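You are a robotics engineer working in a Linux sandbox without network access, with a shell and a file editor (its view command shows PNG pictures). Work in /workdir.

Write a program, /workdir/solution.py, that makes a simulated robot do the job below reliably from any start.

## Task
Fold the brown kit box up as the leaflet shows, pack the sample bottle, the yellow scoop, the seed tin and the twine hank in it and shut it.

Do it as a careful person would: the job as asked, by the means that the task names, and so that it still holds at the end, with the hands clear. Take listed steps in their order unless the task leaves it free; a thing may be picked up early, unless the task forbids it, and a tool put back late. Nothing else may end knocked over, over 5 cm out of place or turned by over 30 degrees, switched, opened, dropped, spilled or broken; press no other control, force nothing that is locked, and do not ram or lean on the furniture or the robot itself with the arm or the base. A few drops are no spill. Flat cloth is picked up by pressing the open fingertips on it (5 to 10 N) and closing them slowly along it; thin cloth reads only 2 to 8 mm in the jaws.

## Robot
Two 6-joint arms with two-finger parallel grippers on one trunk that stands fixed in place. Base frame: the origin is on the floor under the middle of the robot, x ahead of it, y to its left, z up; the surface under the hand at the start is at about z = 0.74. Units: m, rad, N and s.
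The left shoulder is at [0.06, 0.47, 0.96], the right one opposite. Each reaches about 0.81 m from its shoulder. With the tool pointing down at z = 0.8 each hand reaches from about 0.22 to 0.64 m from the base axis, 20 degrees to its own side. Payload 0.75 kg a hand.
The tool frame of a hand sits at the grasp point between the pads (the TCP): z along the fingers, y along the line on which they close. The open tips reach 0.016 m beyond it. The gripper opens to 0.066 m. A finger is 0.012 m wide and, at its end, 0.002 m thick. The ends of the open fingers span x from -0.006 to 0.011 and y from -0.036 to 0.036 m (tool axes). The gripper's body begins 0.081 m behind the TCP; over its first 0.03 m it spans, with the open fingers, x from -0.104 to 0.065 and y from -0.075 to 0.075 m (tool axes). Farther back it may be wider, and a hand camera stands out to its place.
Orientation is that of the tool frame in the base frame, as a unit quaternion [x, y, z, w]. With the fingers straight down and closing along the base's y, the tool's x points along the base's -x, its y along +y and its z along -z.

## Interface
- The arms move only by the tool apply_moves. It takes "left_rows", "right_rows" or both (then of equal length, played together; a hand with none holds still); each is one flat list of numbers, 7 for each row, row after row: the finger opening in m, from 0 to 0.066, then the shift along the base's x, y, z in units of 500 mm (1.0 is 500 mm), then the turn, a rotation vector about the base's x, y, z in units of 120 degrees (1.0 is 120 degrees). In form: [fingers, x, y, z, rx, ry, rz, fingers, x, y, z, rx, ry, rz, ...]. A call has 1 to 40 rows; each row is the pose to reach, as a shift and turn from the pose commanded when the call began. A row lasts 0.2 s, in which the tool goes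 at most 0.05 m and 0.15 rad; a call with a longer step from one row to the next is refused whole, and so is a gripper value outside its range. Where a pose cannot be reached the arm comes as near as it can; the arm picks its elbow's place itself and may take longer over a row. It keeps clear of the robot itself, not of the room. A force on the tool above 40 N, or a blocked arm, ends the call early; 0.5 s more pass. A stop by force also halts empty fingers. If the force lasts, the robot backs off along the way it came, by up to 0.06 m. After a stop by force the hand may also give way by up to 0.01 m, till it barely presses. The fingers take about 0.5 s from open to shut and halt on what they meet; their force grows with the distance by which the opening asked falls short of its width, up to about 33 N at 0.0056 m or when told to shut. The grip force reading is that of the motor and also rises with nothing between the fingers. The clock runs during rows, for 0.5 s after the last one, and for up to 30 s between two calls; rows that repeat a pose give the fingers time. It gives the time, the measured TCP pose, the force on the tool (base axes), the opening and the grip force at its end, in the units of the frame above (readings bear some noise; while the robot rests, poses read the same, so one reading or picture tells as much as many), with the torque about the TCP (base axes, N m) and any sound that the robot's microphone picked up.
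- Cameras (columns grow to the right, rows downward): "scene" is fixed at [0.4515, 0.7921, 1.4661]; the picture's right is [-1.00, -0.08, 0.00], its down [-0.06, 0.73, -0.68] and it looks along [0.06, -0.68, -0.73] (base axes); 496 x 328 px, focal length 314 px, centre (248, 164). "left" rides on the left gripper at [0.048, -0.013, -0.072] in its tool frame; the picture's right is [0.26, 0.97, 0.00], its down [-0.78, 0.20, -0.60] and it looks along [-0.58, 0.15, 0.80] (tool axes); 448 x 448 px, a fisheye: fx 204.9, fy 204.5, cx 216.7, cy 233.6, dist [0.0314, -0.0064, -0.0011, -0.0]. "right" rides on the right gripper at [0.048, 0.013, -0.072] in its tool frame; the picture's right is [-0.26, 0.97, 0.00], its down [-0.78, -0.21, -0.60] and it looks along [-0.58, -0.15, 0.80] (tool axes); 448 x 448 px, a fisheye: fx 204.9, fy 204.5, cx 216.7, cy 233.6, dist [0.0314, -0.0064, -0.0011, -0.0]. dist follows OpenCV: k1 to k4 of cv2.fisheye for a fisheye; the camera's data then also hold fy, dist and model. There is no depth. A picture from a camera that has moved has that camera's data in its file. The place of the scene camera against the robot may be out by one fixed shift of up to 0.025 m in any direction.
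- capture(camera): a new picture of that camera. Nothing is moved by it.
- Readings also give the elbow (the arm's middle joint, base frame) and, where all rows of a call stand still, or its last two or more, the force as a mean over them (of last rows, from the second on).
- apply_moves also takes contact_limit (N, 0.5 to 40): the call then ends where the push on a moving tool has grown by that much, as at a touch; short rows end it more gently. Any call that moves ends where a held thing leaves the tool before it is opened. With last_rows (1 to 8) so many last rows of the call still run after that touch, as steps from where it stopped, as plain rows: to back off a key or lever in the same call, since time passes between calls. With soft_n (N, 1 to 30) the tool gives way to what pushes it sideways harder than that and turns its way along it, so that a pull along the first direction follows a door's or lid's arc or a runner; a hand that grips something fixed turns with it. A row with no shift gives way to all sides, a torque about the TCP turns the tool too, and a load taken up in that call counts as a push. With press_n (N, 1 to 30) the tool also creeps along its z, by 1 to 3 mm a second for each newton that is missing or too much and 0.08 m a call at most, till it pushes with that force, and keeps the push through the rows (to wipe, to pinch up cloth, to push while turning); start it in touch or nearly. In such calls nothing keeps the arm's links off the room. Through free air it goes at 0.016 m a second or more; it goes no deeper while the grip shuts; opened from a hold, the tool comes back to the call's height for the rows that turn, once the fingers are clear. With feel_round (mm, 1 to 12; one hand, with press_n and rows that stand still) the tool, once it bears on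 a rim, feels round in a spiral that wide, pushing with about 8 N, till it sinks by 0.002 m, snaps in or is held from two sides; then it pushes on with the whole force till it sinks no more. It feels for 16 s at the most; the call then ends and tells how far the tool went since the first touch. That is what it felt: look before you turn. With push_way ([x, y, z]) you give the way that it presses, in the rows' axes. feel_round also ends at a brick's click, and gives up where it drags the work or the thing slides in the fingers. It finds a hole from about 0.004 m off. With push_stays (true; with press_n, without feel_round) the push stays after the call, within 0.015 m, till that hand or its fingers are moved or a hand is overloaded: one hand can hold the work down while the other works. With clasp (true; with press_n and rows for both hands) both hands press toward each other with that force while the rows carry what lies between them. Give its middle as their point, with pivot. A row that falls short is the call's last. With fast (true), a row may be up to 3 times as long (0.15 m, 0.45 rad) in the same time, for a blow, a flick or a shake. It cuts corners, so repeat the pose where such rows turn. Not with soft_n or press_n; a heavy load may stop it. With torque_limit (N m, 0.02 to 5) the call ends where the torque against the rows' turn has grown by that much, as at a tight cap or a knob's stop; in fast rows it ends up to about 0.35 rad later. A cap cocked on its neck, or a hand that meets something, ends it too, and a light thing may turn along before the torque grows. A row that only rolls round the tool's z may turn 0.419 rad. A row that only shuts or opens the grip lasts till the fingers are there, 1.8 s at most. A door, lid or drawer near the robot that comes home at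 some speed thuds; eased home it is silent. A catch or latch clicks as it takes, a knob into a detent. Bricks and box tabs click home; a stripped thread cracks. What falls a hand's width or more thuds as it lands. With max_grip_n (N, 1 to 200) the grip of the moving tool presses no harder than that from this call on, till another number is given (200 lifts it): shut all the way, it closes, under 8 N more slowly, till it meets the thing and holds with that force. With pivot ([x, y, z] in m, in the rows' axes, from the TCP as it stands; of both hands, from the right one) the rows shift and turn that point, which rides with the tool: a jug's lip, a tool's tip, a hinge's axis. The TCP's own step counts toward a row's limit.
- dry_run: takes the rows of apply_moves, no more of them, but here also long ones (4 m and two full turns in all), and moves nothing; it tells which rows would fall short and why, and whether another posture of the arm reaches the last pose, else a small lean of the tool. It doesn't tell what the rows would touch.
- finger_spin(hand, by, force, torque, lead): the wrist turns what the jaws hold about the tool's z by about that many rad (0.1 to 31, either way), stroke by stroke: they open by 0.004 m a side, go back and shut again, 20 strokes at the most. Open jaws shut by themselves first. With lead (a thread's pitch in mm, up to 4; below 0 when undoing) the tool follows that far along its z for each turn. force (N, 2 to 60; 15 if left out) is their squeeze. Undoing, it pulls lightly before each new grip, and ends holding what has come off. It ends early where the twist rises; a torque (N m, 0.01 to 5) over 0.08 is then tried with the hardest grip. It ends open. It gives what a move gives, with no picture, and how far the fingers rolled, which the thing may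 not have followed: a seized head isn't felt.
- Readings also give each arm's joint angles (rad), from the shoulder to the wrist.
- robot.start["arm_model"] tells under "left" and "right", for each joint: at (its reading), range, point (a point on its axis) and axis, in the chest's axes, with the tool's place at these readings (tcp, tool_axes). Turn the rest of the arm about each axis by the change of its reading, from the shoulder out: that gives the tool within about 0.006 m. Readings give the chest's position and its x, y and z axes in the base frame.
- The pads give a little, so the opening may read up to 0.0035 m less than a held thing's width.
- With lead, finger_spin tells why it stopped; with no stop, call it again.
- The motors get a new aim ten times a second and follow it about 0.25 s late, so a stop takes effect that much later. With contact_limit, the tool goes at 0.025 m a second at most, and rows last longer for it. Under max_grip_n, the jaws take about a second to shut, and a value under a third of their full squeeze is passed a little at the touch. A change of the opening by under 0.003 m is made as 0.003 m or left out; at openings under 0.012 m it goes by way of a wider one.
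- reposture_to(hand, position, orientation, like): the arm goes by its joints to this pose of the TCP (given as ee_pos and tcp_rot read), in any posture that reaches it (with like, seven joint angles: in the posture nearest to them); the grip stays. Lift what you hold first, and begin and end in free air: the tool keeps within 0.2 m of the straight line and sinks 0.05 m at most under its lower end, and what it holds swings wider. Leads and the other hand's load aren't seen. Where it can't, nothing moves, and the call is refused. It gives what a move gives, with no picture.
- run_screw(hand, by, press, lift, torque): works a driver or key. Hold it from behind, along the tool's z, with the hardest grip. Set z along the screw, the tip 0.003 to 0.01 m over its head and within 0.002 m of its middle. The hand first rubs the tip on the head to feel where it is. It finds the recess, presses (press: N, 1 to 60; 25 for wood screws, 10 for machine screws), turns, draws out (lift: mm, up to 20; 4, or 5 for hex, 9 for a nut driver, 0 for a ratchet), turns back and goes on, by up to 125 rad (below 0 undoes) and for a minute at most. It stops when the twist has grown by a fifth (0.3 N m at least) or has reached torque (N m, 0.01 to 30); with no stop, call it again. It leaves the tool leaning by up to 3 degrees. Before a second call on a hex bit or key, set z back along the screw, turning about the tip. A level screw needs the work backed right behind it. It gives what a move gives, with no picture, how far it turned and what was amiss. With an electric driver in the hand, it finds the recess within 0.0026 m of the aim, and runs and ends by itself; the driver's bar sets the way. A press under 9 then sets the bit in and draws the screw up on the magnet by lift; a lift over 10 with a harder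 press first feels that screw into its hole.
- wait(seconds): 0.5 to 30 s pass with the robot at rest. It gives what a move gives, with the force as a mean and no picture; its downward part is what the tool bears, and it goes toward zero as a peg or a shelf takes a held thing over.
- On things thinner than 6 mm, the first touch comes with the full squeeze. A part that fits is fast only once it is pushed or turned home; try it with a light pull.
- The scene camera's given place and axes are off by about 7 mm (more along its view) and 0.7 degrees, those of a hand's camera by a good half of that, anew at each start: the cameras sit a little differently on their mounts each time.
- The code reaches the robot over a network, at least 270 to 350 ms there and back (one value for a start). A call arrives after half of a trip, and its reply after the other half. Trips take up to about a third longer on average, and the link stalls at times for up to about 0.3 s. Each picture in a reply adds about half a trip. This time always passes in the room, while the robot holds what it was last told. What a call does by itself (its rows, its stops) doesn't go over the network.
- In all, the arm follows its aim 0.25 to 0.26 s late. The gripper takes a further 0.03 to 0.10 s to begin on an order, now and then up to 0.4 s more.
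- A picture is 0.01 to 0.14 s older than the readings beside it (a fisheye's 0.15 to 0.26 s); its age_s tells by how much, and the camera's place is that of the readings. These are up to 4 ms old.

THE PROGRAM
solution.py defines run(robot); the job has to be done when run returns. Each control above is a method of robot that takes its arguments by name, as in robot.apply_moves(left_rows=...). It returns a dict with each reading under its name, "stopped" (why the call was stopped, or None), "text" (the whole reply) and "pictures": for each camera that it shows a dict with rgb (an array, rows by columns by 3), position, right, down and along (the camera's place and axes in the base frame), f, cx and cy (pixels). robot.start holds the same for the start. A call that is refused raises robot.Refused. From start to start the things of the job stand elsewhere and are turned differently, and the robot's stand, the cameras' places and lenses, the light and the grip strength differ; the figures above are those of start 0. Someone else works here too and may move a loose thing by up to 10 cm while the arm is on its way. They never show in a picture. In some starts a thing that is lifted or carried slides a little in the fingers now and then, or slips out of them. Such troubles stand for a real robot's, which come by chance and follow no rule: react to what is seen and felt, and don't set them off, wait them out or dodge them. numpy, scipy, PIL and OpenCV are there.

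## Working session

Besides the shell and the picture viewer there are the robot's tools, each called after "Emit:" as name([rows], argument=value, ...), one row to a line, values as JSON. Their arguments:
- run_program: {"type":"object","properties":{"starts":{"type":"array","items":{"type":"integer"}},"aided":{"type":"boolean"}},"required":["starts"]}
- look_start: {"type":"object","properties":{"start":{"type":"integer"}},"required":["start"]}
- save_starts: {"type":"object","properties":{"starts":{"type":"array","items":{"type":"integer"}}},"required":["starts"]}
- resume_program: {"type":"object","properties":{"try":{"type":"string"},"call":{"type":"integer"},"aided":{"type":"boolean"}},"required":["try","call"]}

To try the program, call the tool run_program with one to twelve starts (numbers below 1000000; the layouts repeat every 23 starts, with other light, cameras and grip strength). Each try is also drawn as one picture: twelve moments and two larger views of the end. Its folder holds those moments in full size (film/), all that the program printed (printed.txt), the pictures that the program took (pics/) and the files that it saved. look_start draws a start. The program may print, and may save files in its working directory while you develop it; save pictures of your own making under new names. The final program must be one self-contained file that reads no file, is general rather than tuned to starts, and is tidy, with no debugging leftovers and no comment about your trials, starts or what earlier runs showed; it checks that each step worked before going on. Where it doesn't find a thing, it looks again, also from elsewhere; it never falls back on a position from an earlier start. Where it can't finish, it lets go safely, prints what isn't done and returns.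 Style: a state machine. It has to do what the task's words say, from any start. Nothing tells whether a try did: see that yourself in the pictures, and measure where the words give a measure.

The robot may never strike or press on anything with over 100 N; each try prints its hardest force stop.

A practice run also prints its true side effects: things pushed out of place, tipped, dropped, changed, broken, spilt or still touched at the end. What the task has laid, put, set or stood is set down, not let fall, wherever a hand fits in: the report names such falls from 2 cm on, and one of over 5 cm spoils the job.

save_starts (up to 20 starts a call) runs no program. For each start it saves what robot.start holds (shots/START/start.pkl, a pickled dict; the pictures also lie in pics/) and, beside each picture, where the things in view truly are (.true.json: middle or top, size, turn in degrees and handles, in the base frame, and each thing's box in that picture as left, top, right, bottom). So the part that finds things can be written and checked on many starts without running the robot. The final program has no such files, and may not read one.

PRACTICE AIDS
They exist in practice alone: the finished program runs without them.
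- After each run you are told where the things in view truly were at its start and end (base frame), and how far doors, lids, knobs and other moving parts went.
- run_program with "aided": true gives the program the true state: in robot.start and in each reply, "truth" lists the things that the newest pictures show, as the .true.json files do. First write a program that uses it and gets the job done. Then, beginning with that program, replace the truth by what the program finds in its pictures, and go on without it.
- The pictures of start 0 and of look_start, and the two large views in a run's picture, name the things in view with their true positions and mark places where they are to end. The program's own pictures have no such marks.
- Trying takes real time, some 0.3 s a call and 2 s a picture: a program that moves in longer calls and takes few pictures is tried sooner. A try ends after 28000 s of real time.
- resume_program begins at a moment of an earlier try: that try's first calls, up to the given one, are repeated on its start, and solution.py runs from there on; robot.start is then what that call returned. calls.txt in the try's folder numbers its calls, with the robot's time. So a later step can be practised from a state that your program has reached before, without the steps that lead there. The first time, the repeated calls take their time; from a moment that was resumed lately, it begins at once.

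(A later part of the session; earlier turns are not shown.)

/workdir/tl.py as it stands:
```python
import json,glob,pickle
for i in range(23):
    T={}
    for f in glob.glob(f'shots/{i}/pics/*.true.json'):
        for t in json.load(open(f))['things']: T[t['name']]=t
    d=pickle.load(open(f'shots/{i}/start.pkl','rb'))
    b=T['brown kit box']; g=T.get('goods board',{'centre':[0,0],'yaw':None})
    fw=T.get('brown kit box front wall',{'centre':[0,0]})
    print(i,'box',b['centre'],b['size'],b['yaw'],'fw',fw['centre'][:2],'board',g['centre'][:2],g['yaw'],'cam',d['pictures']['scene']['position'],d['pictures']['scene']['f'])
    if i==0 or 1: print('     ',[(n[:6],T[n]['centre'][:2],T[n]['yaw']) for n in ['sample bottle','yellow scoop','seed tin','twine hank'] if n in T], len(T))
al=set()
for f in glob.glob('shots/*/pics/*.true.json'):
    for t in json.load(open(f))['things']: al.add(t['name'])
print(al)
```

View /workdir/v/a.png

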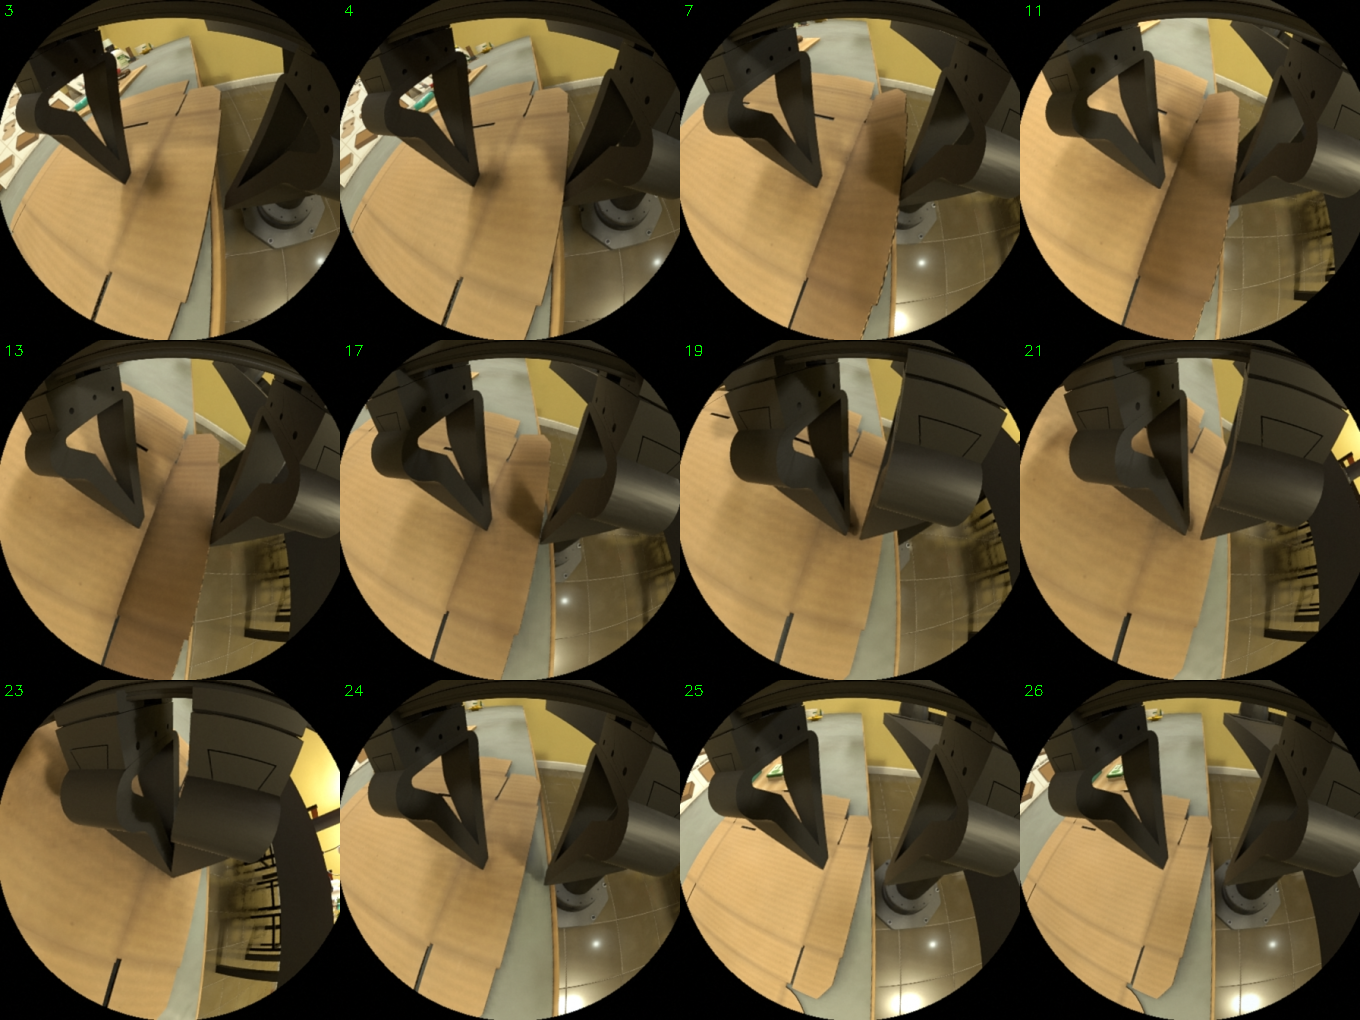

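```bash
cd /workdir; ls; ls dev; wc -l dev/*.py; cat mk.sh last.sh
```

```text
dev
kin0.py
last.sh
mk.sh
pics
runs
sheet.py
shots
solution.py
start0
t.py
tl.py
tl2.py
v
e1.py
e2.py
e3.py
e4.py
lib0.py
lib1.py
vis0.py
   11 dev/e1.py
   20 dev/e2.py
   22 dev/e3.py
   27 dev/e4.py
   87 dev/lib0.py
  170 dev/lib1.py
   14 dev/vis0.py
  351 total
cat "$@" > /workdir/solution.py
d=$(ls -dt /workdir/runs/* | head -1); cat $d/out.txt
```

```bash
cd /workdir; cat dev/lib1.py; cat dev/e4.py; cat sheet.py
```

```text
import math, pickle
import numpy as np
import cv2
from scipy.spatial.transform import Rotation as Rot
from scipy.optimize import least_squares
from scipy.ndimage import map_coordinates,gaussian_filter
np.set_printoptions(precision=4,suppress=True,linewidth=200)
rad=math.radians
def Rx(a): c,s=math.cos(a),math.sin(a);return np.array([[1,0,0],[0,c,-s],[0,s,c]])
def Ry(a): c,s=math.cos(a),math.sin(a);return np.array([[c,0,s],[0,1,0],[-s,0,c]])
def Rz(a): c,s=math.cos(a),math.sin(a);return np.array([[c,-s,0],[s,c,0],[0,0,1]])
def rv(R): return Rot.from_matrix(R).as_rotvec()
def mat(v): return Rot.from_rotvec(v).as_matrix()
DOWN=np.diag([-1.,1.,-1.])
SH={'left':np.array([0.06,0.47,0.96]),'right':np.array([0.06,-0.47,0.96])}
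SG={'left':-1,'right':1}
LO=np.array([-3.054,-1.815,0.035,-3.054,-1.832,-3.054]);HI=np.array([3.054,1.2217,3.106,3.054,2.199,3.054])
def fk(h,q):
    s=SG[h];R1=Rz(s*q[0]);R2=R1@Ry(q[1]);R3=R2@Ry(q[2]);R=R3@Rz(s*q[3])@Ry(q[4])@Rz(s*q[5])
    e=SH[h]+R2@[0.0596,0,0.3];w=e+R3@[0,0,0.3]
    return w+R@[0,0,0.1997],R
def ik(h,p,R,near=None):
    s=SG[h];w=np.asarray(p)-0.1997*R[:,2]-SH[h]
    a1=math.atan2(w[1],w[0]);r=math.hypot(w[0],w[1]);D=math.hypot(r,w[2]);L1=0.30586
    c=(L1*L1+D*D-0.09)/(2*L1*D)
    if abs(c)>1: return None
    u=math.atan2(r,w[2])-math.acos(c);psi=math.atan2(r-L1*math.sin(u),w[2]-L1*math.cos(u))
    M=(Rz(a1)@Ry(psi)).T@R
    q5=math.acos(max(-1,min(1,M[2,2])));a4=math.atan2(M[1,2],M[0,2]);a6=math.atan2(M[2,1],-M[2,0])
    q=np.array([s*a1,u-0.1961,psi-u+0.1961,s*a4,q5,s*a6])
    if near is not None:
        best=None
        for c in (q,q*[1,1,1,1,-1,1]+[0,0,0,math.pi,0,math.pi]):
            c=near+(c-near+math.pi)%(2*math.pi)-math.pi
            if best is None or abs(c-near).sum()<abs(best-near).sum(): best=c
        q=best
    return q
LOGF=open('out.txt','w') if __name__!='__main__' else None
def log(*a):
    print(*a,file=LOGF,flush=True)
class Arm:
    def __init__(s,h):
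        s.h=h;s.mid=np.array([0,0.025,0.003,0,0,0.]);s.d=np.array([0.0035,0.020,0.008,0.003,0.004,0.003]);s.s=np.zeros(6)
        s.dp=np.zeros(3);s.D=np.eye(3);s.g=0.066
class Bot:
    def __init__(s,robot,state=None):
        s.r=robot;s.last=robot.start;s.log=[];s.calls=[];s.T={};s.A={h:Arm(h) for h in SH}
        for h,a in s.A.items():
            a.cmd=s.meas(h);a.q=s.qm(h);a.pose=s.meas(h);a.g=s.last[h+'_gripper_width']
        s.upd(robot.start)
    def upd(s,r):
        for t in r.get('truth',[]) or []: s.T[t['name'].replace('brown kit box ','')]=t
    def qm(s,h):
        q=np.array(s.last[h+'_joint angles'])[[0,1,3,4,5,6]]
        return ik(h,s.last[h+'_ee_pos'],fk(h,q)[1],q)
    def meas(s,h):
        return np.array(s.last[h+'_ee_pos']),fk(h,np.array(s.last[h+'_joint angles'])[[0,1,3,4,5,6]])[1]
    def true(s,h):
        a=s.A[h];p,R=s.meas(h);return p+a.dp,a.D@R
    def repost(s,h,p,R):
        a=s.A[h];q=ik(h,p-a.dp,a.D.T@R);c=fk(h,q-a.mid)
        s.last=s.r.reposture_to(hand=h,position=[float(x) for x in c[0]],orientation=[float(x) for x in Rot.from_matrix(c[1]).as_quat()],like=[float(x) for x in np.insert(q,2,0)])
        a.cmd=c;a.q=q;a.pose=(np.array(p,float),R);a.s[:]=0
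    def expand(s,h,wps,v,w):
        a=s.A[h];p,R=a.pose;g=a.g;out=[]
        for wp in wps:
            p1=p if wp[0] is None else np.asarray(wp[0],float);R1=R if wp[1] is None else wp[1];g1=g if len(wp)<3 or wp[2] is None else wp[2]
            d=rv(R1@R.T);n=max(1,math.ceil(np.linalg.norm(p1-p)/v-1e-6),math.ceil(np.linalg.norm(d)/w-1e-6),wp[3] if len(wp)>3 else 1)
            for i in range(1,n+1): out.append((p+(p1-p)*i/n,mat(d*i/n)@R,g+(g1-g)*i/n))
            p,R,g=p1,R1,g1
        return out
    def move(s,v=0.024,w=0.11,opts={},adapt=False,**hs):
        seq={h:s.expand(h,x,v,w) for h,x in hs.items()};n=max(len(x) for x in seq.values());aims={}
        for h,x in seq.items():
            x+=[x[-1]]*(n-len(x));a=s.A[h];aims[h]=[]
            for p,R,g in x:
                q=ik(h,p-a.dp,a.D.T@R,a.q)
                if q is None or (q-a.mid>HI).any() or (q-a.mid<LO).any(): raise RuntimeError(f'unreachable {h} {p} {q}')
                a.s=np.clip(a.s+(q-a.q)/0.001,-1,1);a.q=q
                aims[h].append(fk(h,q-a.mid+a.d*a.s)+(g,))
            a.pose=x[-1][:2];a.g=x[-1][2]
        i=0;rows={h:[] for h in seq};prev={h:s.A[h].cmd for h in seq}
        for k in range(n):
            m=max(max(np.linalg.norm(aims[h][k][0]-prev[h][0])/0.048,np.linalg.norm(rv(aims[h][k][1]@prev[h][1].T))/0.145) for h in seq);m=max(1,math.ceil(m))
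            for h in seq:
                p,R,g=aims[h][k];p0,R0=prev[h][:2];d=rv(R@R0.T)
                rows[h]+=[(p0+(p-p0)*j/m,mat(d*j/m)@R0,g) for j in range(1,m+1)];prev[h]=aims[h][k]
        n=len(next(iter(rows.values())))
        while i<n:
            k=min(n,i+40)
            for h,x in rows.items():
                for j in range(i,k):
                    if np.linalg.norm(rv(x[j][1]@s.A[h].cmd[1].T))>2.6: k=j;break
            arg={}
            for h,x in rows.items():
                p0,R0=s.A[h].cmd;r=[]
                for p,R,g in x[i:k]: r+=[min(0.066,max(0.,float(g)))]+list(map(float,(p-p0)/0.5))+list(map(float,rv(R@R0.T)/rad(120)))
                arg[h+'_rows']=r
            s.last=s.r.apply_moves(**arg,**opts)
            for h,x in rows.items(): s.A[h].cmd=x[k-1][:2]
            for l in s.last['text'].split('\n'):
                if not l.startswith(('clock','left_','right_','chest','left joints','right joints','stops so')): log('  !',l[:200])
            if s.last['stopped']:
                log('STOP',s.last['stopped'])
                for h in seq: a=s.A[h];a.cmd=s.meas(h);a.pose=s.true(h);a.q=s.qm(h);a.s[:]=0
                return False
            i=k
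        for h in seq:
            a=s.A[h];e=s.qm(h)-a.q
            s.calls.append(dict(h=h,q=a.q.copy(),e=e,s=a.s.copy(),aim=a.q-a.mid+a.d*a.s,adapt=adapt,F=s.last.get(h+'_mean force')))
            if adapt: a.mid+=0.7*e
        return True
    def goto(s,h,p,R,g=None,tol=0.0012,**k):
        s.move(adapt=True,**{h:[(p,R,g),(None,None,None,2)]},**k)
        for i in range(2):
            if np.linalg.norm(s.true(h)[0]-s.A[h].pose[0])<tol: break
            e=s.qm(h)-s.A[h].q;s.A[h].s=np.where(abs(e)>0.002,-np.sign(e),s.A[h].s)
            s.move(adapt=True,**{h:[(None,None,None,2)]})
    def cap(s,c,tag=''):
        r=s.r.capture(camera=c);s.upd(r);pic=r['pictures'][c]
        s.log.append(dict(cam=c,tag=tag,pic=pic,truth=r.get('truth'),last={k:v for k,v in s.last.items() if k not in('pictures','truth','text')}))
        return pic
    def save(s): pickle.dump(s.log,open('log.pkl','wb'));pickle.dump(s.calls,open('calls.pkl','wb'))
    def st(s,h,tag=''):
        p,R=s.true(h);c,C=s.A[h].pose
        log(tag,h[0],'z',p[2].round(4),'err',((p-c)*1000).round(1),np.degrees(rv(R@C.T)).round(1),'F',np.array(s.last.get(h+'_mean force',s.last[h+'_contact_force'])).round(0),'g',s.last[h+'_gripper_width'],s.last[h+'_grasp_force'])
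    def angles(s):
        b=s.T['brown kit box']
        log('   box',b['centre'],b['yaw'],b['tilt'],{''.join(x[0] for x in n.split()):t['now'] for n,t in s.T.items() if 'now' in t and abs(t['now'])>0.5})
    def frame(s):
        b=s.T['brown kit box'];return np.array([b['centre'][0],b['centre'][1],0.74]),Rz(rad(b['yaw']))
def project(pic,P,pose=None):
    C=np.array([pic['right'],pic['down'],pic['along']]);o=pic['position']
    if pose is not None: o,C=pose[0],pose[1].T
    X=(np.asarray(P)-o)@C.T
    if 'dist' in pic:
        r=np.hypot(X[...,0],X[...,1]);th=np.arctan2(r,X[...,2]);k=pic['dist'];t2=th*th
        s=th*(1+t2*(k[0]+t2*(k[1]+t2*(k[2]+t2*k[3]))))/np.maximum(r,1e-9)
        return np.stack([pic['f']*X[...,0]*s+pic['cx'],pic['fy']*X[...,1]*s+pic['cy']],-1)
    return np.stack([pic['f']*X[...,0]/X[...,2]+pic['cx'],pic['f']*X[...,1]/X[...,2]+pic['cy']],-1)
def flatfit(pic,c,Rb):
    half=[(0,-156),(39,-156),(42,-158.5),(70,-158.5),(73,-156),(96.5,-156),(98.5,-117),None,(104.5,-117),(133,-117),(143,-98),(143,-63.3),None,(145,-63.3),(145,63.3),None,(143,63.3),(143,95),(133,112),(104.5,112),None,(103,116),(115,128),(130,155),(130,214),(96.6,226.5),None,(90,232.5),(79.5,267.5),(0,267.5),None,(37.3,-57),(74,-57),(74,-61.7),(37.3,-61.7),(37.3,-57)]
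    P=[];N=[]
    for a,b in zip(half,half[1:]):
        if not(a and b): continue
        a=np.array(a,float);b=np.array(b,float);l=np.linalg.norm(b-a);d=(b-a)/l;n=np.array([d[1],-d[0]])
        for t in np.arange(2.5,l-2,4):
            for s in (1,-1): P.append(np.r_[(a+d*t)*[s,1],3]/1000);N.append(np.r_[n*[s,1],0])
    P=np.array(P)@Rb.T+c;N=np.array(N)@Rb.T
    im=pic['rgb'].astype(float);I=im.sum(2);ch=gaussian_filter((im[...,0]-im[...,2])/255,0.6)
    big=cv2.dilate(cv2.morphologyEx((I<=200).astype(np.uint8),cv2.MORPH_OPEN,np.ones((7,7))),np.ones((7,7)))
    o0=pic['position'];C0=np.array([pic['right'],pic['down'],pic['along']]).T
    pose=lambda x:(o0+x[:3],mat(x[3:])@C0)
    x=np.zeros(6)
    for rng in (20,14,8,5,3,3):
        u=project(pic,P,pose(x));n=project(pic,P+N*0.0005,pose(x))-u
        t=project(pic,P+np.cross(N,[0,0,1])*0.0005,pose(x))-u;m=np.c_[t[:,1],-t[:,0]];m/=np.linalg.norm(m,axis=1)[:,None];n=m*np.sign((m*n).sum(1))[:,None]
        s=np.arange(-rng,rng+.01,0.5);q=u[:,None]+n[:,None]*s[None,:,None]
        v=map_coordinates(ch,[q[...,1],q[...,0]],order=1);bad=map_coordinates(big,[q[...,1],q[...,0]],order=0,cval=1).max(1)
        g=-np.gradient(v,axis=1);k=g[:,1:-1].argmax(1)+1;i=np.arange(len(k));gm=g[i,k]
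        dd=0.5*(g[i,k-1]-g[i,k+1])/np.minimum(g[i,k-1]-2*gm+g[i,k+1],-1e-9)
        ok=(bad==0)&(gm>0.015);tg=u+n*(s[k]+0.5*np.clip(dd,-1,1))[:,None]
        f=lambda x:np.r_[((project(pic,P[ok],pose(x))-tg[ok])*n[ok]).sum(1),x[:3]/0.02,x[3:]/0.1]
        r=least_squares(f,x,loss='cauchy',f_scale=max(rng/6,0.7));x=r.x
    return pose(x),ok.sum(),np.median(abs(r.fun))
def calib(B,h):
    pic=B.cap(h);c,Rb=B.frame();(o,C),n,e=flatfit(pic,c,Rb);a=B.A[h];p,R=B.meas(h)
    D=C@np.array([pic['right'],pic['down'],pic['along']]);U,_,V=np.linalg.svd(D);D=U@V
    a.D=D;a.dp=o+D@(p-pic['position'])-p;a.pose=B.true(h);a.q=B.qm(h)
    log('calib',h,n,round(e,2),(a.dp*1000).round(1),np.degrees(rv(D)).round(1))
def run(robot):
    B=Bot(robot);c,Rb=B.frame();h='left'
    B.repost('right',np.array([0.35,-0.25,0.95]),DOWN);B.repost(h,np.array([0.42,0.2,0.95]),DOWN)
    R0=Rb@Rz(rad(-90))@DOWN
    B.goto(h,c+[0,0,0.045],R0);calib(B,h);B.goto(h,c+[0,0,0.03],R0)
    R1=Rz(rad(-90))@DOWN;c1=np.array([0.29+0.145-0.035,0.25,0.74])
    B.move(v=0.006,w=0.03,left=[(c+[0,0,0.015],R0),(c1+[0,0,0.015],R1),(None,None,None,2)]);B.st(h)
    B.move(left=[(c1+[0,0,0.06],R1)]);B.cap(h);B.angles()
    sg=-1
    def pose(x,g,tilt,z,outer=False,gc=None):
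        R=Rb@Ry(rad(tilt*sg))@Rb.T@R0
        tip=c+Rb@np.array([sg*x,0,z])/1000
        return tip-R@np.array([0.002,(sg if outer else -sg)*g/2,0.016]),R,g if gc is None else gc
    c,Rb=B.frame();R0=Rb@Rz(rad(-90))@DOWN
    B.goto(h,*pose(90,0.066,20,35));calib(B,h)
    B.goto(h,*pose(90,0.066,20,10))
    B.move(v=0.003,left=[pose(90,0.066,20,-2),(None,None,None,2)]);B.st(h);B.cap(h)
    B.move(left=[pose(90,0.045,20,-2)+(5,),(None,None,None,2)]);B.st(h);B.cap(h);B.angles()
    for t in (5,0,-5,-10,-20,-30):
        B.move(w=0.04,left=[pose(90,0.045,t,-2),(None,None,None,2)]);B.st(h,t);B.cap(h);B.angles()
        if t in (-5,-10,-20,-30): B.move(w=0.06,left=[pose(90,0.045,5,-2),(None,None,None,2)]);B.cap(h);B.angles()
    for g,t in ((0.03,-15),(0.02,-15),(0.01,-15),(0.01,-30),(0.0,-40)):
        B.move(w=0.06,left=[pose(93,g,t,-2)+(5,),(None,None,None,2)]);B.st(h,(g,t));B.cap(h);B.angles()
        B.move(w=0.06,left=[pose(93,0.04,0,-2)+(5,),(None,None,None,2)]);B.cap(h);B.angles()
    B.move(left=[(B.A[h].pose[0]+[0,0,0.08],None)]);B.cap(h);B.angles()
    robot.wait(seconds=20);B.cap(h);B.angles()
    B.save()
import sys,glob,pickle,cv2,numpy as np,os
d=sys.argv[1] if os.path.isdir(sys.argv[1]) else sorted(glob.glob('runs/*'),key=os.path.getmtime)[-1]
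L=pickle.load(open(d+'/log.pkl','rb'));sel=eval(sys.argv[2]) if len(sys.argv)>2 else range(len(L));W=int(sys.argv[3]) if len(sys.argv)>3 else 4;S=int(sys.argv[4]) if len(sys.argv)>4 else 400
ims=[]
for j in sel:
    if j>=len(L): break
    l=L[j];im=l['pic']['rgb'][...,::-1]
    im=im[::-1,::-1] if l['cam']!='scene' else im[:,84:412]
    im=cv2.resize(im,(S,S),interpolation=cv2.INTER_AREA if S<448 else cv2.INTER_CUBIC);cv2.putText(im,f"{j} {l['tag']}",(3,15),0,0.5,(0,255,0),1);ims.append(im)
while len(ims)%W: ims.append(ims[0]*0)
cv2.imwrite('v/a.png',np.vstack([np.hstack(ims[i:i+W]) for i in range(0,len(ims),W)]));print(d,len(L))
```

View /workdir/start0/pics/000_scene.png

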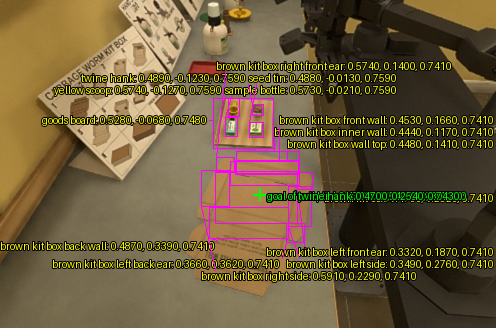

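```bash
cd /workdir; cat runs/011_start0/out.txt | cut -c1-220; ls runs/011_start0 runs/011_start0/film; python3 tl.py | cut -c1-220
```

```text
calib left 120 0.15 [0.8 1.2 4.4] [-1.   1.8  3.8]
 l z 0.7637 err [ 4.9 -1.2  8.7] [-0.6 -1.1  0.1] F [13. -6. -0.] g 0.0656 0.2
   box [0.416, 0.243, 0.742] -12.0 0 {}
calib left 142 0.17 [5.6 6.4 2.9] [-0.1  0.2  5.2]
 l z 0.7473 err [ 4.7 -2.1  5.5] [-0.7 -0.9  0.8] F [-9. 11. 18.] g 0.066 0.1
 l z 0.7506 err [-4.2 -1.2  5.3] [-0.7 -0.1  0.9] F [-24.  11.  15.] g 0.0528 24.2
   box [0.415, 0.24, 0.741] -12.0 0 {}
5 l z 0.7597 err [ 4.6 -0.1  7.7] [-0.1 -1.   0.7] F [-15.  14.  26.] g 0.0502 16.6
   box [0.417, 0.237, 0.741] -13.0 0 {'ls': 21.7}
0 l z 0.7617 err [5.8 0.5 7.7] [ 0.2 -1.1  1. ] F [-12.  14.  26.] g 0.0496 14.1
   box [0.417, 0.237, 0.741] -13.0 0 {'ls': 28.4}
-5 l z 0.7632 err [6.5 1.2 7.3] [ 0.1 -1.5  1.1] F [-10.  11.  22.] g 0.0488 10.5
   box [0.417, 0.236, 0.741] -13.0 0 {'ls': 35.1}
   box [0.421, 0.235, 0.742] -12.0 0 {'ls': 15.7}
-10 l z 0.7647 err [5.3 0.9 7. ] [ 0.1 -1.   0.5] F [-11.  11.  22.] g 0.0452 0.0
   box [0.421, 0.235, 0.741] -12.0 0 {'ls': 30.1}
   box [0.421, 0.235, 0.742] -12.0 0 {'ls': 13.9}
-20 l z 0.7666 err [5.7 1.2 5.9] [ 0.5 -1.   0.6] F [-9.  8. 19.] g 0.0442 0.0
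   box [0.422, 0.235, 0.741] -12.0 0 {'ls': 40.9}
   box [0.422, 0.235, 0.742] -12.0 0 {'ls': 16.2}
-30 l z 0.7686 err [5.6 1.6 5.5] [ 0.9 -1.1  0.7] F [-7.  7. 17.] g 0.0456 0.0
   box [0.422, 0.235, 0.741] -12.0 0 {'ls': 45.1}
   box [0.422, 0.235, 0.742] -12.0 0 {'ls': 3.9}
(0.03, -15) l z 0.7659 err [ 2.8 -0.5  8.6] [ 0.3 -1.   0.2] F [-13.   9.  25.] g 0.0376 25.9
   box [0.428, 0.232, 0.741] -12.0 0 {'ls': 26.6}
   box [0.426, 0.233, 0.741] -12.0 0 {'ls': 17.9}
  ! stopped in row 6 (left hand): the force on the tool passed its limit at 40 N (the readings are from after the stop); the commanded pose is now the measured one
STOP stopped in row 6 (left hand): the force on the tool passed its limit at 40 N (the readings are from after the stop); the commanded pose is now the measured one
(0.02, -15) l z 0.7671 err [0. 0. 0.] [0. 0. 0.] F [ 6. -4.  1.] g 0.0342 0.1
   box [0.435, 0.231, 0.742] -11.0 0 {'ls': 19.3}
   box [0.437, 0.23, 0.742] -11.0 0 {'ls': 9.9}
(0.01, -15) l z 0.761 err [-0.4 -0.5  6.2] [ 0.1 -0.3  0.4] F [-14.   8.  14.] g 0.0086 0.0
   box [0.436, 0.231, 0.747] -11.0 3 {'ls': 3.1, 'bw': 0.9, 'llw': 0.6}
   box [0.443, 0.23, 0.743] -11.0 1 {'ls': 3.3, 'fw': 0.6, 'llw': 0.8}
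(0.01, -30) l z 0.7594 err [1.3 1.  5. ] [ 0.4 -0.3  0.3] F [-13.   7.  12.] g 0.0096 0.0
   box [0.438, 0.229, 0.746] -12.0 3 {'ls': 2.8, 'fw': 0.6, 'bw': 0.6, 'llw': 0.8}
   box [0.443, 0.229, 0.746] -11.0 3 {'ls': 3.3, 'fw': 0.7, 'llw': 0.9}
(0.0, -40) l z 0.7541 err [-0.2  1.5  3.8] [ 0.6 -0.2  0.5] F [-15.   8.  11.] g 0.0 25.3
   box [0.437, 0.23, 0.747] -12.0 3 {'ls': 3.3, 'fw': 0.8, 'bw': 0.7, 'llw': 1.1}
   box [0.441, 0.229, 0.746] -12.0 3 {'ls': 3.3, 'fw': 0.8, 'llw': 1.1}
   box [0.44, 0.23, 0.745] -12.0 2 {'ls': 10.7, 'fw': 0.8, 'bw': 0.9, 'l': 0.8, 'llw': 1.1}
   box [0.44, 0.23, 0.745] -12.0 2 {'ls': 10.7, 'fw': 0.8, 'bw': 0.9, 'l': 0.8, 'llw': 1.1}
runs/011_start0:
calls.pkl
calls.txt
film
film.png
log.pkl
out.txt
pics
printed.txt
solution.py

runs/011_start0/film:
00_0s.png
01_13s.png
02_19s.png
03_30s.png
04_43s.png
05_48s.png
06_61s.png
07_67s.png
08_78s.png
09_92s.png
10_98s.png
11_120s.png
0 box [0.47, 0.252, 0.741] [0.203, 0.133, 0.003] -11.0 fw [0.453, 0.166] board [0.528, -0.068] -90.0 cam [0.4515 0.7921 1.4661] 313.8
      [('sample', [0.573, -0.021], -90.0), ('yellow', [0.574, -0.127], -90.0), ('seed t', [0.488, -0.013], -90.0), ('twine ', [0.489, -0.123], -90.0)] 16
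1 box [0.434, 0.327, 0.741] [0.203, 0.133, 0.003] 26.0 fw [0.473, 0.248] board [0.442, -0.103] -125.0 cam [0.1587 0.8548 1.4788] 321.2
      [('sample', [0.506, -0.09], -125.0), ('yellow', [0.445, -0.178], -125.0), ('seed t', [0.441, -0.035], -125.0), ('twine ', [0.378, -0.125], -125.0)] 16
2 box [0.433, 0.102, 0.741] [0.203, 0.133, 0.003] 13.0 fw [0.453, 0.016] board [0.482, -0.242] -177.0 cam [0.1896 0.4954 1.5921] 307.9
      [('sample', [0.531, -0.285], -177.0), ('yellow', [0.424, -0.291], -177.0), ('seed t', [0.534, -0.199], -177.0), ('twine ', [0.425, -0.206], -177.0)] 16
3 box [0.421, 0.289, 0.741] [0.203, 0.133, 0.003] -76.0 fw [0.335, 0.267] board [0, 0] None cam [ 0.1961 -0.5116  1.8651] 450.6
      [('sample', [0.431, -0.017], 16.0), ('yellow', [0.534, 0.012], 16.0), ('seed t', [0.446, -0.101], 16.0), ('twine ', [0.552, -0.071], 16.0)] 16
4 box [0.412, 0.322, 0.741] [0.203, 0.133, 0.003] -33.0 fw [0.364, 0.248] board [0.424, -0.048] 13.0 cam [-0.1209  1.4464  1.8813] 450.6
      [('sample', [0.368, -0.015], 13.0), ('yellow', [0.472, 0.009], 13.0), ('seed t', [0.379, -0.1], 13.0), ('twine ', [0.486, -0.075], 13.0)] 16
5 box [0.387, 0.262, 0.741] [0.203, 0.133, 0.003] -141.0 fw [0.331, 0.33] board [0.48, -0.152] -7.0 cam [0.0305 1.0845 1.5149] 450.6
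      [('sample', [0.439, -0.102], -7.0), ('yellow', [0.545, -0.114], -7.0), ('seed t', [0.421, -0.185], -7.0), ('twine ', [0.53, -0.198], -7.0)] 16
6 box [0.433, 0.147, 0.741] [0.203, 0.133, 0.003] 20.0 fw [0.462, 0.063] board [0.473, -0.235] 86.0 cam [0.2317 0.6051 1.5646] 311.6
      [('sample', [0.425, -0.279], 86.0), ('yellow', [0.432, -0.173], 86.0), ('seed t', [0.51, -0.293], 86.0), ('twine ', [0.517, -0.183], 86.0)] 16
7 box [0.306, 0.214, 0.741] [0.203, 0.133, 0.003] 30.0 fw [0.351, 0.138] board [0.429, -0.209] -177.0 cam [-0.1673 -1.0152  2.05  ] 450.6
      [('sample', [0.478, -0.252], -177.0), ('yellow', [0.371, -0.257], -177.0), ('seed t', [0.482, -0.166], -177.0), ('twine ', [0.372, -0.172], -177.0)] 16
8 box [0.485, 0.174, 0.741] [0.203, 0.133, 0.003] -22.0 fw [0.452, 0.092] board [0.498, -0.241] -115.0 cam [0.4046 0.7953 1.3361] 321.5
      [('sample', [0.558, -0.217], -115.0), ('yellow', [0.514, -0.314], -115.0), ('seed t', [0.484, -0.174], -115.0), ('twine ', [0.438, -0.274], -115.0)] 16
9 box [0.445, 0.305, 0.741] [0.203, 0.133, 0.003] -176.0 fw [0.439, 0.393] board [0.342, -0.134] -109.0 cam [0.1023 0.7949 1.3726] 415.9
      [('sample', [0.399, -0.105], -109.0), ('yellow', [0.364, -0.206], -109.0), ('seed t', [0.322, -0.069], -109.0), ('twine ', [0.286, -0.173], -109.0)] 16
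10 box [0.365, 0.327, 0.741] [0.203, 0.133, 0.003] 30.0 fw [0, 0] board [0.403, 0.033] -1.0 cam [0.2677 1.2577 1.6523] 450.6
      [('sample', [0.358, 0.079], -1.0), ('yellow', [0.464, 0.076], -1.0), ('seed t', [0.347, -0.006], -1.0), ('twine ', [0.457, -0.008], -1.0)] 16
11 box [0.338, 0.261, 0.741] [0.203, 0.133, 0.003] -27.0 fw [0.298, 0.183] board [0, 0] None cam [ 0.3526 -0.6284  1.3637] 440.0
      [('sample', [0.522, -0.063], -167.0), ('yellow', [0.418, -0.087], -167.0), ('seed t', [0.511, 0.021], -167.0), ('twine ', [0.404, -0.003], -167.0)] 16
12 box [0.392, 0.114, 0.741] [0.203, 0.133, 0.003] -32.0 fw [0.345, 0.039] board [0.385, -0.218] 111.0 cam [ 0.2947 -0.735   1.8916] 450.6
      [('sample', [0.359, -0.277], 111.0), ('yellow', [0.321, -0.177], 111.0), ('seed t', [0.442, -0.255], 111.0), ('twine ', [0.403, -0.152], 111.0)] 16
13 box [0.407, 0.313, 0.741] [0.203, 0.133, 0.003] 143.0 fw [0, 0] board [0.527, -0.023] -5.0 cam [0.1128 0.7459 1.3666] 355.8
      [('sample', [0.485, 0.026], -5.0), ('yellow', [0.591, 0.017], -5.0), ('seed t', [0.469, -0.058], -5.0), ('twine ', [0.578, -0.067], -5.0)] 16
14 box [0.325, 0.322, 0.741] [0.203, 0.133, 0.003] -42.0 fw [0.266, 0.257] board [0.399, -0.064] -4.0 cam [-0.031  -0.2356  1.5907] 422.9
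      [('sample', [0.356, -0.016], -4.0), ('yellow', [0.463, -0.023], -4.0), ('seed t', [0.342, -0.1], -4.0), ('twine ', [0.451, -0.108], -4.0)] 16
15 box [0.287, 0.187, 0.741] [0.203, 0.133, 0.003] -33.0 fw [0.239, 0.113] board [0.384, -0.355] 176.0 cam [-0.0866 -0.6669  1.945 ] 450.6
      [('sample', [0.427, -0.404], 176.0), ('yellow', [0.321, -0.396], 176.0), ('seed t', [0.442, -0.32], 176.0), ('twine ', [0.333, -0.311], 176.0)] 16
16 box [0.385, 0.281, 0.741] [0.203, 0.133, 0.003] 21.0 fw [0.416, 0.198] board [0.389, -0.201] -8.0 cam [ 0.4832 -0.6685  1.4155] 450.6
      [('sample', [0.349, -0.15], -8.0), ('yellow', [0.454, -0.164], -8.0), ('seed t', [0.329, -0.233], -8.0), ('twine ', [0.437, -0.248], -8.0)] 16
17 box [0.467, 0.322, 0.741] [0.203, 0.133, 0.003] 29.0 fw [0.51, 0.245] board [0, 0] None cam [0.1271 0.848  1.4531] 298.9
      [('sample', [0.611, -0.046], -109.0), ('yellow', [0.576, -0.147], -109.0), ('seed t', [0.534, -0.011], -109.0), ('twine ', [0.498, -0.115], -109.0)] 16
18 box [0.497, 0.222, 0.741] [0.203, 0.133, 0.003] -29.0 fw [0.454, 0.145] board [0.553, -0.272] 114.0 cam [0.4175 0.6278 1.59  ] 299.4
      [('sample', [0.531, -0.333], 114.0), ('yellow', [0.488, -0.236], 114.0), ('seed t', [0.612, -0.306], 114.0), ('twine ', [0.567, -0.205], 114.0)] 16
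19 box [0.451, 0.169, 0.741] [0.203, 0.133, 0.003] -36.0 fw [0.399, 0.098] board [0.552, -0.226] 27.0 cam [0.2054 0.5502 1.5226] 306.3
      [('sample', [0.491, -0.206], 27.0), ('yellow', [0.586, -0.159], 27.0), ('seed t', [0.521, -0.286], 27.0), ('twine ', [0.62, -0.237], 27.0)] 16
20 box [0.452, 0.302, 0.741] [0.203, 0.133, 0.003] -180.0 fw [0.452, 0.391] board [0, 0] None cam [ 0.2592 -0.9618  1.6247] 450.6
      [('sample', [0.447, -0.121], -54.0), ('yellow', [0.51, -0.207], -54.0), ('seed t', [0.373, -0.164], -54.0), ('twine ', [0.438, -0.253], -54.0)] 16
21 box [0.356, 0.349, 0.741] [0.203, 0.133, 0.003] -171.0 fw [0.343, 0.436] board [0, 0] None cam [ 0.3277 -0.4723  1.5635] 342.7
      [('sample', [0.475, -0.239], 162.0), ('yellow', [0.373, -0.207], 162.0), ('seed t', [0.508, -0.161], 162.0), ('twine ', [0.404, -0.128], 162.0)] 16
22 box [0.426, 0.195, 0.741] [0.203, 0.133, 0.003] -47.0 fw [0.362, 0.135] board [0.424, -0.176] -62.0 cam [-0.0032 -0.2612  1.5293] 388.6
      [('sample', [0.441, -0.113], -62.0), ('yellow', [0.492, -0.207], -62.0), ('seed t', [0.362, -0.146], -62.0), ('twine ', [0.415, -0.243], -62.0)] 16
{'brown kit box right back ear', 'brown kit box back wall', 'brown kit box lid flap', 'red tray', 'brown kit box inner wall', 'brown kit box lid', 'brown kit box wall top', 'yellow scoop', 'brown kit box', 'brown kit box
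```

View /workdir/runs/011_start0/film.png

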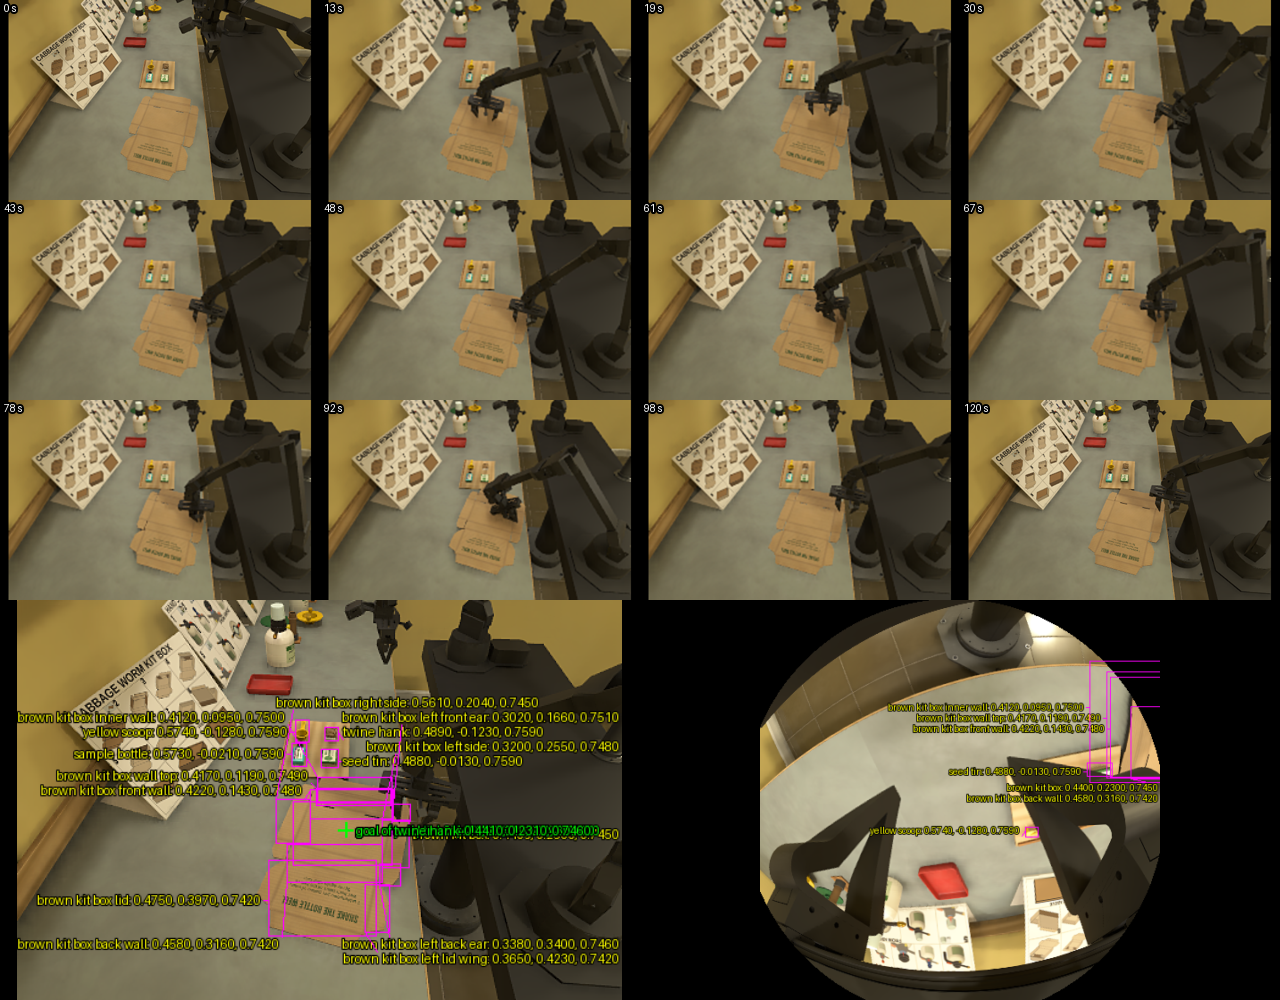

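```bash
cd /workdir; ls -la v pics | head -60; python3 sheet.py runs/011_start0 "[2,3,4,5,6,7,9,11]" 4 400
```

```text
pics:
total 8
drwxr-xr-x 2 agent agent 4096 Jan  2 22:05 .
drwxr-xr-x 8 agent agent 4096 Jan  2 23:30 ..

v:
total 6604
drwxr-xr-x 2 agent agent    4096 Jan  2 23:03 .
drwxr-xr-x 8 agent agent    4096 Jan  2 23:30 ..
-rw-r--r-- 1 agent agent 1663139 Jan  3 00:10 a.png
-rw-r--r-- 1 agent agent 1311878 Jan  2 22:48 b.png
-rw-r--r-- 1 agent agent 2077913 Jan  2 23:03 blank.png
-rw-r--r-- 1 agent agent 1686352 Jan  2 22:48 c.png
-rw-r--r-- 1 agent agent    3356 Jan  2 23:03 poses.pkl
runs/011_start0 27
```

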